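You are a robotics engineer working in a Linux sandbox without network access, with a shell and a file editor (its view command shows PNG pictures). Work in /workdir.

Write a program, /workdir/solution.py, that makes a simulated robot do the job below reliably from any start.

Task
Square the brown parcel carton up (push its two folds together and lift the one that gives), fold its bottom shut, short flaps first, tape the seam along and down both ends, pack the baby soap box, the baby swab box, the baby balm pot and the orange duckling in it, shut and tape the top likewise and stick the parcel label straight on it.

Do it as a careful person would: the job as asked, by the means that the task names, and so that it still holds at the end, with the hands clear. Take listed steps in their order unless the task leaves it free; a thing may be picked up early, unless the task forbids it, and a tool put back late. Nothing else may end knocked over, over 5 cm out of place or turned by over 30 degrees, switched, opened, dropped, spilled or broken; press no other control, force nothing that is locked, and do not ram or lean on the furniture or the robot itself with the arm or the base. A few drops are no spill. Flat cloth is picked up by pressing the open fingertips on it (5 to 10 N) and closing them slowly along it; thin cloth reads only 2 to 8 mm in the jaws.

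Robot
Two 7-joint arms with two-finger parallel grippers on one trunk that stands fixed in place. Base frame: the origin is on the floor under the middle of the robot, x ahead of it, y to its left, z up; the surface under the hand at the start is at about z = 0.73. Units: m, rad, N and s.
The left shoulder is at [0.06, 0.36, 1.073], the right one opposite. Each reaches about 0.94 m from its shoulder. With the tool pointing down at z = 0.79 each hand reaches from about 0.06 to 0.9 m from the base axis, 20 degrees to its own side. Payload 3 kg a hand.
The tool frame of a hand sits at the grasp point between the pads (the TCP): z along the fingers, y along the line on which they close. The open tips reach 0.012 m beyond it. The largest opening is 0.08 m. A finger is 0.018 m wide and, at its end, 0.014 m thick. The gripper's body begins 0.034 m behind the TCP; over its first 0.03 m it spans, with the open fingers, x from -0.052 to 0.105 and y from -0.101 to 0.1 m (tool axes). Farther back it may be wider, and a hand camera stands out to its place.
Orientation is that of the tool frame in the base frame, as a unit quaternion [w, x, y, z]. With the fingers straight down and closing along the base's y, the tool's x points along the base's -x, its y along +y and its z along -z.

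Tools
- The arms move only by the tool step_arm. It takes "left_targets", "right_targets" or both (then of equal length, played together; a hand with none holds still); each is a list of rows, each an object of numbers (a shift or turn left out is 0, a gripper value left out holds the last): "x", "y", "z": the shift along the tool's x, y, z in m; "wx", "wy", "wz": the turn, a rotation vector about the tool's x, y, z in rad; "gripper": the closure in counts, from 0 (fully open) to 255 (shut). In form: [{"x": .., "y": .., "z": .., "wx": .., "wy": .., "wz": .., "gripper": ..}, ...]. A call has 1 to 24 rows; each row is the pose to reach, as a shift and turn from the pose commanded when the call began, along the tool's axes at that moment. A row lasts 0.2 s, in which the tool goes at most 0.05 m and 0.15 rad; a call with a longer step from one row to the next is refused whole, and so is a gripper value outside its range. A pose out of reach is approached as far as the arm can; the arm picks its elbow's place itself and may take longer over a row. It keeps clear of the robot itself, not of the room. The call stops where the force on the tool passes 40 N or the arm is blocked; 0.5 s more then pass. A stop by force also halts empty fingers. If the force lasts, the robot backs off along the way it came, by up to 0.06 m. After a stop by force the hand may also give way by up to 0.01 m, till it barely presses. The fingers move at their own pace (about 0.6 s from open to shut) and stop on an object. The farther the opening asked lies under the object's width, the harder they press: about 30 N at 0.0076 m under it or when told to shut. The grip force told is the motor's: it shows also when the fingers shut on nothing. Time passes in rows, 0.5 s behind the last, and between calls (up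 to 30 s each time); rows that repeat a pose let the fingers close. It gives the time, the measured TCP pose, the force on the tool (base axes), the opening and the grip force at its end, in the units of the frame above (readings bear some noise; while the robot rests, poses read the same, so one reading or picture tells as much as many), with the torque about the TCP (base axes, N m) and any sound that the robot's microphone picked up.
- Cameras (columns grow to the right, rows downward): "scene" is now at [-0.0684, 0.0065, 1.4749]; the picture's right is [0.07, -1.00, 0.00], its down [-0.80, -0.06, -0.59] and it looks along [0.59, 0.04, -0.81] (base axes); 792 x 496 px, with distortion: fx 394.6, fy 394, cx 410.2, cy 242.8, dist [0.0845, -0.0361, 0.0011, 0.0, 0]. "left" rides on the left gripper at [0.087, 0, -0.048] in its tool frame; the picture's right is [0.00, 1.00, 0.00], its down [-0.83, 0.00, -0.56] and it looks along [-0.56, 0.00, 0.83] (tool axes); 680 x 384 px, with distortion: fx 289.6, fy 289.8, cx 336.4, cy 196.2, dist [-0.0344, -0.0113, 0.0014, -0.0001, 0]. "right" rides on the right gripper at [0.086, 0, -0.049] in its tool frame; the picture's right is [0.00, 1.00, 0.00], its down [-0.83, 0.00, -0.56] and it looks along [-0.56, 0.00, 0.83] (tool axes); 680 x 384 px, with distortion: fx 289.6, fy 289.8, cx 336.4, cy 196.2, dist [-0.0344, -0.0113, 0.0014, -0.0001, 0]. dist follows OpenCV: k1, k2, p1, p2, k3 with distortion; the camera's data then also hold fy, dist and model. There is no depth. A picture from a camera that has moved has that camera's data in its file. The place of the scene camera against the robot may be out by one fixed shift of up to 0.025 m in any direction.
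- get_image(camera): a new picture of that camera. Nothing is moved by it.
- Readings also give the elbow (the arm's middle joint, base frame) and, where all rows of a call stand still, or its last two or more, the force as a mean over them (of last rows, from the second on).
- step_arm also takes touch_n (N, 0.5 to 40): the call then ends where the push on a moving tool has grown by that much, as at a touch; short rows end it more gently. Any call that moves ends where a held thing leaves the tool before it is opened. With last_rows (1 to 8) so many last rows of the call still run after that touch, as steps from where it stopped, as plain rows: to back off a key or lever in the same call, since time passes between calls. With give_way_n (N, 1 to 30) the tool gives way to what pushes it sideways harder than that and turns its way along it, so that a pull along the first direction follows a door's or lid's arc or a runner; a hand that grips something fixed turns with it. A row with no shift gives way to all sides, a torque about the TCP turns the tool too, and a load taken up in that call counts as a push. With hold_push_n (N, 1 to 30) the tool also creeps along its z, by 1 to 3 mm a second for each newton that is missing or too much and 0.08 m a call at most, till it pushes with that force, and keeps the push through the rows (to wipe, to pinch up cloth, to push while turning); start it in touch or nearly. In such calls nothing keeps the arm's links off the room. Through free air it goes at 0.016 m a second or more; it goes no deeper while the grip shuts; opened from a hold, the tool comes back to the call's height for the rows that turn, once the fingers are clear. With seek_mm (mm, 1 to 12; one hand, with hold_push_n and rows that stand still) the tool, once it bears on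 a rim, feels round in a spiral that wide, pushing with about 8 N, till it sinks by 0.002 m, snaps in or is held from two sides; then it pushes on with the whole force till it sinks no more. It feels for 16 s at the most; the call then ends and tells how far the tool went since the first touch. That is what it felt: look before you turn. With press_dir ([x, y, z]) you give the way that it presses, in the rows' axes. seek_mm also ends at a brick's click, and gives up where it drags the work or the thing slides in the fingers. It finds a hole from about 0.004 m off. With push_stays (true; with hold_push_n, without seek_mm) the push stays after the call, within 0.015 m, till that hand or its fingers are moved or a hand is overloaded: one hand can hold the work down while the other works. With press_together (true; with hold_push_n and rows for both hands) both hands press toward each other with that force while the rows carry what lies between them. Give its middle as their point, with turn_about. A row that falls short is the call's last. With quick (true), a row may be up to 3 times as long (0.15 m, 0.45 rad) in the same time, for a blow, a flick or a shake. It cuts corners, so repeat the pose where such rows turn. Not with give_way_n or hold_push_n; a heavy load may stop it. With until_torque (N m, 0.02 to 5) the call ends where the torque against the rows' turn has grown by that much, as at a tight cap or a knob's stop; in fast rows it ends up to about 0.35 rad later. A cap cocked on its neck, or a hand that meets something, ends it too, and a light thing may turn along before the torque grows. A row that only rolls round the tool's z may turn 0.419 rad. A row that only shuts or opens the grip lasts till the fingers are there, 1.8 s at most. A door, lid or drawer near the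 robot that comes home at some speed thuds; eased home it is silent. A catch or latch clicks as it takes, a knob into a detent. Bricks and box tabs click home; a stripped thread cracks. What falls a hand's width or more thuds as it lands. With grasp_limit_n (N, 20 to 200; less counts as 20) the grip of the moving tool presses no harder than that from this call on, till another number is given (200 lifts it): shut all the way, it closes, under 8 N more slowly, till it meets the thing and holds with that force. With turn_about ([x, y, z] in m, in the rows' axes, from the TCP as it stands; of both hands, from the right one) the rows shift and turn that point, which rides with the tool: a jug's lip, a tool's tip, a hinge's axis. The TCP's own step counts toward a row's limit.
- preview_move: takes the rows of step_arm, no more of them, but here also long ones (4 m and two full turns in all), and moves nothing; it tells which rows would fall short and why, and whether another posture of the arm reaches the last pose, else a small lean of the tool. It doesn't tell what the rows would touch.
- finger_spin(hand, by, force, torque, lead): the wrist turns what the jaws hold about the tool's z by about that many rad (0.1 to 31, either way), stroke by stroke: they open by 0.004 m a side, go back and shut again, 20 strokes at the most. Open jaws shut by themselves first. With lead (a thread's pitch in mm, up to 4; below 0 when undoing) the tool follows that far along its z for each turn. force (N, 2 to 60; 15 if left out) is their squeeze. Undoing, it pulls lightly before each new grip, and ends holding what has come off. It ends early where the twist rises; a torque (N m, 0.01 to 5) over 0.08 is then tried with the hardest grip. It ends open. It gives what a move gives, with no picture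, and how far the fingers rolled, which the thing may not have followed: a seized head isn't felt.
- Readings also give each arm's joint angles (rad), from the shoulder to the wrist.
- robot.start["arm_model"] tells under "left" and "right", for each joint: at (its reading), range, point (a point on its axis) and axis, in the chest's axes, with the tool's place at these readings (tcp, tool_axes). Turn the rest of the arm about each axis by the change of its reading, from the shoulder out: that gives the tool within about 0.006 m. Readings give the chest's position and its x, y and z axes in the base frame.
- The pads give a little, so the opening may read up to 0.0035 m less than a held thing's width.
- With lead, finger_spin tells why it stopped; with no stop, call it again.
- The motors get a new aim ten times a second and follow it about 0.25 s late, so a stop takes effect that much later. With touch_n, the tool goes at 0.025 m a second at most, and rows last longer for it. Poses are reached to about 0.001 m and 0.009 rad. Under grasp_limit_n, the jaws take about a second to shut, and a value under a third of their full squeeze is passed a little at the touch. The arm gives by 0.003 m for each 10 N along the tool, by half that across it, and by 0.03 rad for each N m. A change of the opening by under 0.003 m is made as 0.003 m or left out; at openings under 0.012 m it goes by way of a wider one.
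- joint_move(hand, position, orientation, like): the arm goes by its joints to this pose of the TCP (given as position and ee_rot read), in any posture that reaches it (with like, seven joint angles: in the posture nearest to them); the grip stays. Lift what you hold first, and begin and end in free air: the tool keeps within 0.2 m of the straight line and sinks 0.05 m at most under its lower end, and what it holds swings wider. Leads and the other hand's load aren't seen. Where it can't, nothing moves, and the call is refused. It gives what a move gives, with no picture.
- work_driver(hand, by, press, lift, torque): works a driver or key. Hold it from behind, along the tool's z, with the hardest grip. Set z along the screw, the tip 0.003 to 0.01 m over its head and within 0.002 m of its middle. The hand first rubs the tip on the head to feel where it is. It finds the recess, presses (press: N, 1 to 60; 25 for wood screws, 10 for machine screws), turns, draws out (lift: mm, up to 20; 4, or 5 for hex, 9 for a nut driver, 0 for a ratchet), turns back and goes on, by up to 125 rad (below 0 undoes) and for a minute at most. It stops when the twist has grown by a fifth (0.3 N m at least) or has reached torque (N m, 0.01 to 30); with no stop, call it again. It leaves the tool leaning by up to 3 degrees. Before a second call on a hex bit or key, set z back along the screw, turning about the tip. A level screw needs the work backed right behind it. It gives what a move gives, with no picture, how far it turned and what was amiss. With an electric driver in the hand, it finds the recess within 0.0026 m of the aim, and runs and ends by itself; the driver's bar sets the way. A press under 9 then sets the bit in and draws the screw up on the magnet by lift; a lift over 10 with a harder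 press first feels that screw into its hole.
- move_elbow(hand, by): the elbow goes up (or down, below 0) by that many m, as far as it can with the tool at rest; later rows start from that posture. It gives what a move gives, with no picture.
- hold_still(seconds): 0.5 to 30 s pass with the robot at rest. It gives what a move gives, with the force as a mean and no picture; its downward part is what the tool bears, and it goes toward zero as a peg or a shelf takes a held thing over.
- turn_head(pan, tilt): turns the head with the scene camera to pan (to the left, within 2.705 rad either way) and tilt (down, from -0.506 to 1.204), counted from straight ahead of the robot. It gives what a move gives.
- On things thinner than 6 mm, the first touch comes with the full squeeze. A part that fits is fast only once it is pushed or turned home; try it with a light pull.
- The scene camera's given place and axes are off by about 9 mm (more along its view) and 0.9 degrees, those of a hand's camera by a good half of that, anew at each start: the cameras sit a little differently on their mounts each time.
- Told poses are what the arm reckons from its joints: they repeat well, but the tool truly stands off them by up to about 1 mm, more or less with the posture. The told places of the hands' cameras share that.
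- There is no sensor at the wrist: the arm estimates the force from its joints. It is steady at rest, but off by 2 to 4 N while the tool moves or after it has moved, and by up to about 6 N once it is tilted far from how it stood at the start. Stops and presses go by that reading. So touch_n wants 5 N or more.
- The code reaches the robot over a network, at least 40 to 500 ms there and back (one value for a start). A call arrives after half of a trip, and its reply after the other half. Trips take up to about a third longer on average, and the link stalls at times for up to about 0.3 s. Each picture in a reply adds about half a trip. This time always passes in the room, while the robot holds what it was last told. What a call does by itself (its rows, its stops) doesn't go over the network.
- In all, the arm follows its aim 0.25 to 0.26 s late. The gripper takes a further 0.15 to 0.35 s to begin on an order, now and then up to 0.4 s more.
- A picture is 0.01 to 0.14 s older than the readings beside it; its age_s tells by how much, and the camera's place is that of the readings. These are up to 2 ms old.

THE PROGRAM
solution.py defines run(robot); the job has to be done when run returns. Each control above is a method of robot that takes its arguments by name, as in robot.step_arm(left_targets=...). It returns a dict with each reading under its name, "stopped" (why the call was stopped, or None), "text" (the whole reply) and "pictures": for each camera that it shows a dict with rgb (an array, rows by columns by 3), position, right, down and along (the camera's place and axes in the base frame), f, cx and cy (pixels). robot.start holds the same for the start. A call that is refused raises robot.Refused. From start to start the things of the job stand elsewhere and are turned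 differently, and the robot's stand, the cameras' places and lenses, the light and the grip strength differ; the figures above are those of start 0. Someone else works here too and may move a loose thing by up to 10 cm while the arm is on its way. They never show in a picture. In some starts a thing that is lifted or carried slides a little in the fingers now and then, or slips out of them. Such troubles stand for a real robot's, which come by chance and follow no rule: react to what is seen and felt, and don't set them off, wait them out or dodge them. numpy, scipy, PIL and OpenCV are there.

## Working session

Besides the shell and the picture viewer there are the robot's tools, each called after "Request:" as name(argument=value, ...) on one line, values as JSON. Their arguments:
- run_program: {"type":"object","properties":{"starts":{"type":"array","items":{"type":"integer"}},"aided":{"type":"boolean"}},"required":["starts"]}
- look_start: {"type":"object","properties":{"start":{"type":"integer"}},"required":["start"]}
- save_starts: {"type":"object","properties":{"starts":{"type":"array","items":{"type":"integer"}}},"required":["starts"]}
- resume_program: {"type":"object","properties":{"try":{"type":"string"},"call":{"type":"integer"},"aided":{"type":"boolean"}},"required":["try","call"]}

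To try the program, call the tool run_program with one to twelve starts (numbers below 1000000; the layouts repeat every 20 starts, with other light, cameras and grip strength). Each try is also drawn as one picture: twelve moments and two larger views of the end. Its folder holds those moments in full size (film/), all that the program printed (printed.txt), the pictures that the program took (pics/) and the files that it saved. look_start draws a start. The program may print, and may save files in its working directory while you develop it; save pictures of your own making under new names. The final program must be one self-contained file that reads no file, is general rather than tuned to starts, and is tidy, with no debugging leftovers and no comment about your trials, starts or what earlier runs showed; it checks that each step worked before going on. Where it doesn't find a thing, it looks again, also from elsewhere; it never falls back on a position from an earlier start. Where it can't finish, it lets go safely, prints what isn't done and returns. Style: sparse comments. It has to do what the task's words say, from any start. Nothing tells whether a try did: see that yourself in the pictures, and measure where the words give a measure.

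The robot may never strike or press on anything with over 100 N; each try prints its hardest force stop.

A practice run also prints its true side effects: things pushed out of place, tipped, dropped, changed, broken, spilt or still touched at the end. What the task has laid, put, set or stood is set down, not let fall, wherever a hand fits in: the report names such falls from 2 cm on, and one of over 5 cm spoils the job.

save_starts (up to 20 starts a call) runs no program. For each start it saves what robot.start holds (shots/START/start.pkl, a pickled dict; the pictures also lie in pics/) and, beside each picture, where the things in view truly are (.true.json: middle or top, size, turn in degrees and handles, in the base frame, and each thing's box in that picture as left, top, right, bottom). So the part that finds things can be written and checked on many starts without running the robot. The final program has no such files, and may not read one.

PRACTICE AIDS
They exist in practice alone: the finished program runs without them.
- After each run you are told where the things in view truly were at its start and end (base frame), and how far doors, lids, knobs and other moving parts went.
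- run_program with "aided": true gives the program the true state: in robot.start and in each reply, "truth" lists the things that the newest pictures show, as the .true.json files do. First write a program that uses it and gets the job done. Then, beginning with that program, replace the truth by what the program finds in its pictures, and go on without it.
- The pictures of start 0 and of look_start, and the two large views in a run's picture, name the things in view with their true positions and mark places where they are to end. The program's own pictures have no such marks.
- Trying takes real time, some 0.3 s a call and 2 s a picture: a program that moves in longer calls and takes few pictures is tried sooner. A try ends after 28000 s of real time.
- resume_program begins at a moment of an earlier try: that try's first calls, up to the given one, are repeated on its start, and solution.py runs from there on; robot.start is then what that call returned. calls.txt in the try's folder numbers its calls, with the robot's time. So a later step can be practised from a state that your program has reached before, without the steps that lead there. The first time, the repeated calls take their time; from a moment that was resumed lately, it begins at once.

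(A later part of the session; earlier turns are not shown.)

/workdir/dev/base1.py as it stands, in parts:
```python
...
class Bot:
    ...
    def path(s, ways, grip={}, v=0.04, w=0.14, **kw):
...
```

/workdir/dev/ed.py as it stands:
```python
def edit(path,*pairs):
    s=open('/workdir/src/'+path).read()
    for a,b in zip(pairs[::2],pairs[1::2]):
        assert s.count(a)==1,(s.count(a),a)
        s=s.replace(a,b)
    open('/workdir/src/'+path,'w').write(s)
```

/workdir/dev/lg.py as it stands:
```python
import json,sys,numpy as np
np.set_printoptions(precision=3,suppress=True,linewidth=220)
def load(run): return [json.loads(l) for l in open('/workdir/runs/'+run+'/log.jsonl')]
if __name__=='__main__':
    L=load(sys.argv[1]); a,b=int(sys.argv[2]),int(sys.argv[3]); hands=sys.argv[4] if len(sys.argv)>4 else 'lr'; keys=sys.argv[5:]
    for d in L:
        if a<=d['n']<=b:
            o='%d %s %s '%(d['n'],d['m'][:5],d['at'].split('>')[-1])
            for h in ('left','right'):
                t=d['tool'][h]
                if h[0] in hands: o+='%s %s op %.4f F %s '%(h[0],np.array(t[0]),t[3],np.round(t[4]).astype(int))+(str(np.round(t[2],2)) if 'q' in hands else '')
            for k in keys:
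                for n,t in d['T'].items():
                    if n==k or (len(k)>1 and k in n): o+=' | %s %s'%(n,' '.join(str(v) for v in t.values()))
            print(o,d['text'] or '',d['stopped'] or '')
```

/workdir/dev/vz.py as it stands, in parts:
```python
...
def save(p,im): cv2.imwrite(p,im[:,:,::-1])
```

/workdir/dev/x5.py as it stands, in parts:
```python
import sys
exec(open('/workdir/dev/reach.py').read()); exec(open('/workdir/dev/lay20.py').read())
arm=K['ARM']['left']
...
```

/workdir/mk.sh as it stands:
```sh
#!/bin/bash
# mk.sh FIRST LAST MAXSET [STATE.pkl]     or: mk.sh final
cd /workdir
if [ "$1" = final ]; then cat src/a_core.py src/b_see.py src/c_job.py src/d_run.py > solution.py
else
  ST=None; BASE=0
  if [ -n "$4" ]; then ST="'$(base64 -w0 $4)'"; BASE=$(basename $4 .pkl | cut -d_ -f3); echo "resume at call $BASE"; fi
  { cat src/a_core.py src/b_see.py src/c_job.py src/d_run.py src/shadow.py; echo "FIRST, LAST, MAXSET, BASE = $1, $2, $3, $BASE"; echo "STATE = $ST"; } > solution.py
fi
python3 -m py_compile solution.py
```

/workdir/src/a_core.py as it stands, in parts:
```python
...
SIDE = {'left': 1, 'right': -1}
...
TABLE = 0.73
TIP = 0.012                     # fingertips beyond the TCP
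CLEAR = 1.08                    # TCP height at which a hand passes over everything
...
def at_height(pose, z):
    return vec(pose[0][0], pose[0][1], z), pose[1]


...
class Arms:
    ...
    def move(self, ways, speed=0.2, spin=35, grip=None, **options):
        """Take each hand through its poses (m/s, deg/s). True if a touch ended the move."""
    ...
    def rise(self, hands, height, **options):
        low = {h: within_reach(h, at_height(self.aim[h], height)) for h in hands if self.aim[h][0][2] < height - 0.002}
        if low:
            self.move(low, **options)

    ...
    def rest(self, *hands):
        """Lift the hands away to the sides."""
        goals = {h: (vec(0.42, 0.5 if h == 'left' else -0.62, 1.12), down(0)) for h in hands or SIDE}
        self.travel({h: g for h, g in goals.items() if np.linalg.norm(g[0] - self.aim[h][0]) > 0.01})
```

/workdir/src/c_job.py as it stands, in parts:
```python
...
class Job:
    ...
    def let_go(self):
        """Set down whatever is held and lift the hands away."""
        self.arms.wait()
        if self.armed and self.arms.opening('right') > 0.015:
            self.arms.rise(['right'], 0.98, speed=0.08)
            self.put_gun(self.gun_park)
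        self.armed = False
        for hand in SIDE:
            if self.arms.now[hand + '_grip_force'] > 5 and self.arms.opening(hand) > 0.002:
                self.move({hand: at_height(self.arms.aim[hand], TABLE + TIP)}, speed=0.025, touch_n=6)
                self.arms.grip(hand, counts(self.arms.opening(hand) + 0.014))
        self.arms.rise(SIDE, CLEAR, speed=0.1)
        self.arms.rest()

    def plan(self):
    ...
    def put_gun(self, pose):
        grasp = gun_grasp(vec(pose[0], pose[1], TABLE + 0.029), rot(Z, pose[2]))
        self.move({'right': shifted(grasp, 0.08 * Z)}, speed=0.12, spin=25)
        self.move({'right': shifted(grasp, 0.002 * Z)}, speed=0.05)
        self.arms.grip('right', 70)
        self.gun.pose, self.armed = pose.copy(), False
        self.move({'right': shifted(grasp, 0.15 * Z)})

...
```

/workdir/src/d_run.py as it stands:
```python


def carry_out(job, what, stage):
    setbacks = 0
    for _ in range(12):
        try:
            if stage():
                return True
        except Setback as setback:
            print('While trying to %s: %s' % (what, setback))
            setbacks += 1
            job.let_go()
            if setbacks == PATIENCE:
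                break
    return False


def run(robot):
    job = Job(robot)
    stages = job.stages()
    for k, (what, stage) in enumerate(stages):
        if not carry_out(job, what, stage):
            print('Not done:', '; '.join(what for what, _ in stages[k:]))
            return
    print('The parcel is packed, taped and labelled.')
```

Request:
resume_program(try="076_start0", call=577, aided=true)

```text
start 0: the program ran to its end; ended at 1631 s after 111 calls; force stops 0; side effects: none; picture: runs/078_start0/film.png
truly, at the start (base frame, m): brown parcel carton middle [0.424, -0.065, 0.732], turned -23.0 degrees; baby soap box middle [0.461, 0.292, 0.754], turned -127.0 degrees; brown parcel carton inside top [0.405, -0.111, 0.808], turned -23.0 degrees; baby swab box middle [0.33, 0.246, 0.759], turned -117.0 degrees; baby balm pot middle [0.385, 0.338, 0.758], turned 149.0 degrees; orange duckling middle [0.405, 0.201, 0.761], turned 79.0 degrees; parcel label middle [0.627, 0.282, 0.805], turned -103.0 degrees; label feeder middle [0.652, 0.277, 0.767], turned -103.0 degrees; brown parcel carton left wall middle [0.396, -0.053, 0.738], turned to 2.0 degrees (shut 90.0, open 0.0); brown parcel carton back wall middle [0.562, -0.124, 0.741], turned to 178.0 degrees (shut 90.0, open 0.0); gift board middle [0.395, 0.267, 0.734], turned 149.0 degrees; brown parcel carton left top flap middle [0.432, 0.03, 0.738], turned to 0.0 degrees (shut 90.0, open 0.0); brown parcel carton front top flap middle [0.461, 0.021, 0.732], turned to 0.0 degrees (shut 90.0, open 0.0); brown parcel carton back top flap middle [0.599, -0.038, 0.741], turned to 0.0 degrees (shut 90.0, open 0.0); brown parcel carton left bottom flap middle [0.361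, -0.136, 0.738], turned to 0.0 degrees (shut 90.0, open 0.0); brown parcel carton front bottom flap middle [0.387, -0.151, 0.732], turned to 0.0 degrees (shut 90.0, open 0.0)
truly, at the end (base frame, m): brown parcel carton middle [0.45, -0.233, 0.787], turned 165.0 degrees; parcel label middle [0.482, -0.134, 0.845], turned -105.0 degrees; blue tape gun middle [0.423, -0.378, 0.759], turned 1.0 degrees
truly, parts that move: brown parcel carton left wall turns from 90 (shut) to 0 (open) degrees: 2 at the start, 2 to 89.8 on the way, 89.8 at the end; brown parcel carton back wall turns from 90 (shut) to 0 (open) degrees: 178 at the start, 90.2 to 178 on the way, 90.2 at the end; brown parcel carton left top flap turns from 90 (shut) to 0 (open) degrees: 0 at the start, 0 to 89.9 on the way, 89.9 at the end; brown parcel carton front top flap turns from 90 (shut) to 0 (open) degrees: 0 at the start, 0 to 90.2 on the way, 90.2 at the end; brown parcel carton back top flap turns from 90 (shut) to 0 (open) degrees: 0 at the start, 0 to 90.3 on the way, 90.2 at the end; brown parcel carton left bottom flap turns from 90 (shut) to 0 (open) degrees: 0 at the start, 0 to 0 on the way, 0 at the end; brown parcel carton front bottom flap turns from 90 (shut) to 0 (open) degrees: 0 at the start, 0 to 90 on the way, 90 at the end; brown parcel carton right top flap turns from 90 (shut) to 0 (open) degrees: 89.9 at the start, 89.9 to 89.9 on the way, 89.9 at the end
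done 14 call 688 t=1630
```

```bash
cd /workdir; python3 dev/lg.py 078_start0 633 660 lr 'parcel label' | cut -c1-220; grep -c . runs/078_start0/full.txt; tail -8 runs/078_start0/full.txt | cut -c1-200
```

```text
633 step_ lay_label:1302 l [0.578 0.293 0.808] op 0.0327 F [-1 -1  1] r [ 0.42 -0.62  1.12] op 0.0799 F [ 1  2 -1]  | parcel label [0.627, 0.282, 0.805] -103.0 0  
634 step_ lay_label:1305 l [0.581 0.292 0.814] op 0.0327 F [-1 -1  0] r [ 0.42 -0.62  1.12] op 0.0799 F [ 1  2 -1]  | parcel label [0.627, 0.282, 0.805] -103.0 0  
635 step_ lay_label:1306 l [0.58  0.292 0.814] op 0.0178 F [-1  0  0] r [ 0.42 -0.62  1.12] op 0.0799 F [ 1  2 -1]  | parcel label [0.627, 0.282, 0.809] -103.0 0  
636 step_ lay_label:1305 l [0.583 0.292 0.821] op 0.0178 F [-1 -2  0] r [ 0.42 -0.62  1.12] op 0.0799 F [ 1  2 -1]  | parcel label [0.628, 0.282, 0.813] -103.0 0  
637 step_ lay_label:1306 l [0.583 0.292 0.821] op 0.0092 F [-1 -1  0] r [ 0.42 -0.62  1.12] op 0.0799 F [ 1  2 -1]  | parcel label [0.629, 0.282, 0.815] -103.0 0  
638 step_ lay_label:1305 l [0.585 0.291 0.826] op 0.0092 F [ 0 -1  0] r [ 0.42 -0.62  1.12] op 0.0799 F [ 0  2 -1]  | parcel label [0.63, 0.282, 0.817] -103.0 0  
639 step_ lay_label:1306 l [0.586 0.291 0.826] op 0.0003 F [ 2 -1  2] r [ 0.42 -0.62  1.12] op 0.0799 F [ 1  2 -1]  | parcel label [0.632, 0.281, 0.819] -103.0 0  
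640 step_ lay_label:1307 l [0.496 0.312 0.894] op 0.0003 F [0 0 1] r [ 0.42 -0.62  1.12] op 0.0799 F [0 1 0]  | parcel label [0.525, 0.306, 0.855] -103.0 55  
641 step_ lay_label:1308 l [0.495 0.312 1.   ] op 0.0003 F [-1  0  1] r [ 0.42 -0.62  1.12] op 0.0799 F [ 0  2 -2]  | parcel label [0.525, 0.306, 0.962] -103.0 53  
642 step_ lay_label:1308 l [ 0.484 -0.133  0.956] op 0.0003 F [ 0 -1  0] r [ 0.42 -0.62  1.12] op 0.0799 F [-2  3  1]  | parcel label [0.512, -0.14, 0.917] -105.0 55  
643 get_i snap:649 l [ 0.484 -0.133  0.956] op 0.0003 F [ 0 -1  0] r [ 0.42 -0.62  1.12] op 0.0799 F [-2  3  1]  | parcel label [0.513, -0.139, 0.916] -105.0 55  
644 get_i snap:649 l [ 0.484 -0.133  0.956] op 0.0003 F [ 0 -1  0] r [ 0.42 -0.62  1.12] op 0.0799 F [-2  3  1]  | parcel label [0.513, -0.139, 0.916] -105.0 55  
645 step_ lay_label:1310 l [ 0.45  -0.123  0.869] op 0.0003 F [ 2 -1  7] r [ 0.42 -0.62  1.12] op 0.0799 F [-1  2  1]  | parcel label [0.493, -0.135, 0.861] -105.0 3  
646 joint lay_label:1312 l [ 0.449 -0.123  0.87 ] op 0.0003 F [0 0 7] r [ 0.53  -0.373  0.98 ] op 0.0799 F [-1  2  0]  | parcel label [0.492, -0.135, 0.861] -105.0 1  
647 step_ lay_label:1312 l [ 0.449 -0.122  0.87 ] op 0.0003 F [1 1 8] r [ 0.529 -0.373  0.919] op 0.0297 F [-2  2 -2]  | parcel label [0.492, -0.135, 0.861] -105.0 1  
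648 step_ lay_label:1313 l [ 0.449 -0.122  0.87 ] op 0.0003 F [0 1 8] r [ 0.564 -0.154  0.899] op 0.0297 F [-2  3  2]  | parcel label [0.492, -0.135, 0.861] -105.0 1  
649 step_ lay_label:1314 l [ 0.447 -0.123  0.869] op 0.0003 F [-4  1  6] r [ 0.536 -0.146  0.859] op 0.0297 F [2 3 8]  | parcel label [0.49, -0.136, 0.861] -105.0 0  
650 step_ lay_label:1315 l [ 0.447 -0.123  0.87 ] op 0.0175 F [-1  0  1] r [ 0.536 -0.146  0.859] op 0.0297 F [1 2 8]  | parcel label [0.486, -0.135, 0.858] -105.0 2  
651 step_ lay_label:1316 l [ 0.383 -0.104  0.915] op 0.0175 F [0 0 1] r [ 0.536 -0.146  0.859] op 0.0297 F [0 2 7]  | parcel label [0.482, -0.134, 0.845] -105.0 0  
652 step_ lay_label:1317 l [0.383 0.146 0.915] op 0.0175 F [-1 -1  2] r [ 0.536 -0.146  0.859] op 0.0297 F [0 1 8]  | parcel label [0.482, -0.134, 0.845] -105.0 0  
653 step_ lay_label:1318 l [0.382 0.146 1.081] op 0.0175 F [0 0 0] r [ 0.536 -0.146  0.859] op 0.0297 F [0 1 8]  | parcel label [0.482, -0.134, 0.845] -105.0 0  
654 joint lay_label:1318 l [0.42 0.5  1.12] op 0.0175 F [ 0 -2 -2] r [ 0.536 -0.146  0.859] op 0.0297 F [0 2 7]  | parcel label [0.482, -0.134, 0.845] -105.0 0  
655 step_ lay_label:1319 l [0.42 0.5  1.12] op 0.0175 F [ 1 -1  0] r [ 0.485 -0.133  0.861] op 0.0297 F [0 3 0]  | parcel label [0.482, -0.134, 0.845] -105.0 0  
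656 step_ lay_label:1319 l [0.42 0.5  1.12] op 0.0175 F [ 0 -2  0] r [ 0.436 -0.119  0.865] op 0.0297 F [-1  0  1]  | parcel label [0.482, -0.134, 0.845] -105.0 0  
657 step_ lay_label:1319 l [0.42 0.5  1.12] op 0.0175 F [ 0 -1  0] r [ 0.419 -0.115  0.865] op 0.0297 F [-1  3 -1]  | parcel label [0.482, -0.134, 0.845] -105.0 0  
658 step_ lay_label:1320 l [0.42 0.5  1.12] op 0.0175 F [0 0 0] r [ 0.419 -0.115  1.081] op 0.0297 F [ 0  3 -1]  | parcel label [0.482, -0.134, 0.845] -105.0 0  
659 joint lay_label:1320 l [0.42 0.5  1.12] op 0.0175 F [-1 -2  1] r [ 0.42 -0.62  1.12] op 0.0297 F [1 1 1]  | parcel label [0.482, -0.134, 0.845] -105.0 0  
660 joint look:657 l [0.42 0.5  1.12] op 0.0175 F [0 0 0] r [ 0.566 -0.246  1.08 ] op 0.0297 F [0 3 0]  | parcel label [0.482, -0.134, 0.845] -105.0 0  
18
  644 confirm carton 0.481 -0.163 165 93 89 90 90 88 err 2 -3 -0 3 nan -0 -0 -3
== 13 stick the label on call 659 t=1573
  666 find carton 0.470 -0.161 165 93 89 89 89 93 err 1 -2 -0 3 -1 -1 -1 3 share 0.83
== 14 put the tape gun back call 666 t=1587
  670 find gun 0.601 -0.662 -0 err -1 -2 -0 share 0.99
  675 confirm gun 0.601 -0.662 -0 err -1 -2 -0
== 14 put the tape gun back call 682 t=1619
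  686 find gun 0.565 -0.428 1 err 0 -3 -0 share 0.99
```

View /workdir/runs/078_start0/film.png

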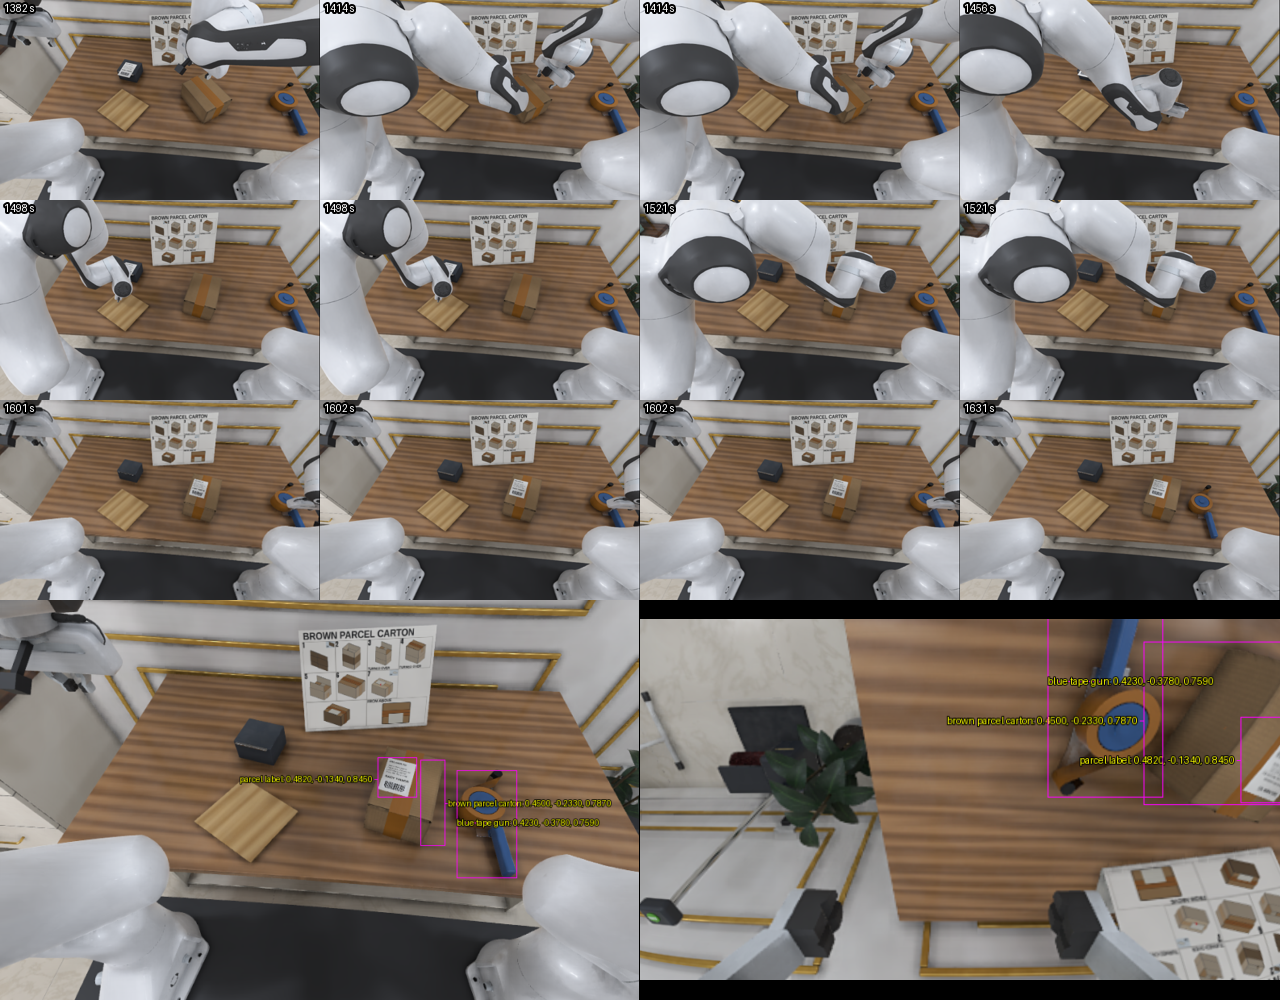

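```bash
cd /workdir; python3 - <<'E'
from PIL import Image
import glob,json
im=Image.open('runs/078_start0/film/11_1631s.png') if glob.glob('runs/078_start0/film/11_1631s.png') else None
print(im.size)
w,h=im.size
im.crop((int(w*.45),int(h*.05),int(w*.7),int(h*.35))).resize((990,744),Image.LANCZOS).save('/tmp/m.png')
E
```

```text
(640, 400)
```

View /tmp/m.png

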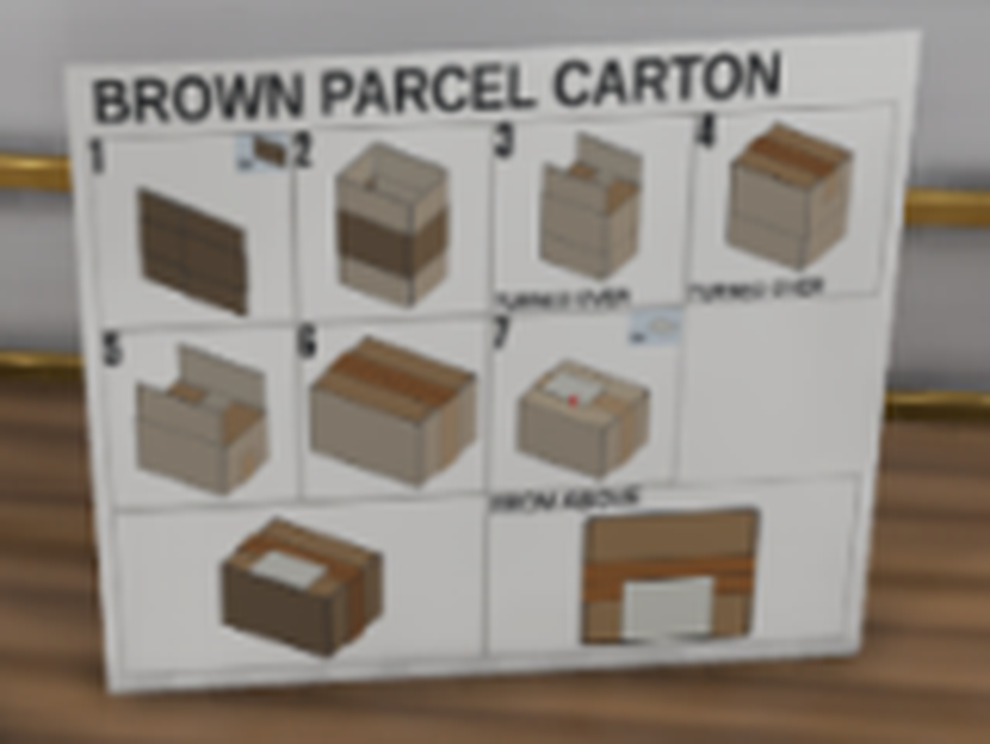

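```bash
cd /workdir; cat > dev/e1.py <<'E'
import sys; sys.path.insert(0,'/workdir/dev')
from ed import edit
edit('c_job.py',
"""            self.arms.rise(['right'], 0.98, speed=0.08)
            self.put_gun(self.gun_park)
""","""            with suppress(Setback):
                self.arms.rise(['right'], 0.98, speed=0.08)
                self.put_gun(self.gun_park)
""",
"""                self.move({hand: at_height(self.arms.aim[hand], TABLE + TIP)}, speed=0.025, touch_n=6)
""","""                with suppress(Setback):
                    self.move({hand: at_height(self.arms.aim[hand], TABLE + TIP)}, speed=0.025, touch_n=6)
""",
"""        self.arms.rise(SIDE, CLEAR, speed=0.1)
        self.arms.rest()
""","""        with suppress(Setback):
            self.arms.rise(SIDE, CLEAR, speed=0.1)
            self.arms.rest()
""")
edit('d_run.py',"except Setback as setback:","except Exception as setback:")
E
python3 dev/e1.py; ./mk.sh 0 14 2
```

```text
(no output)
```

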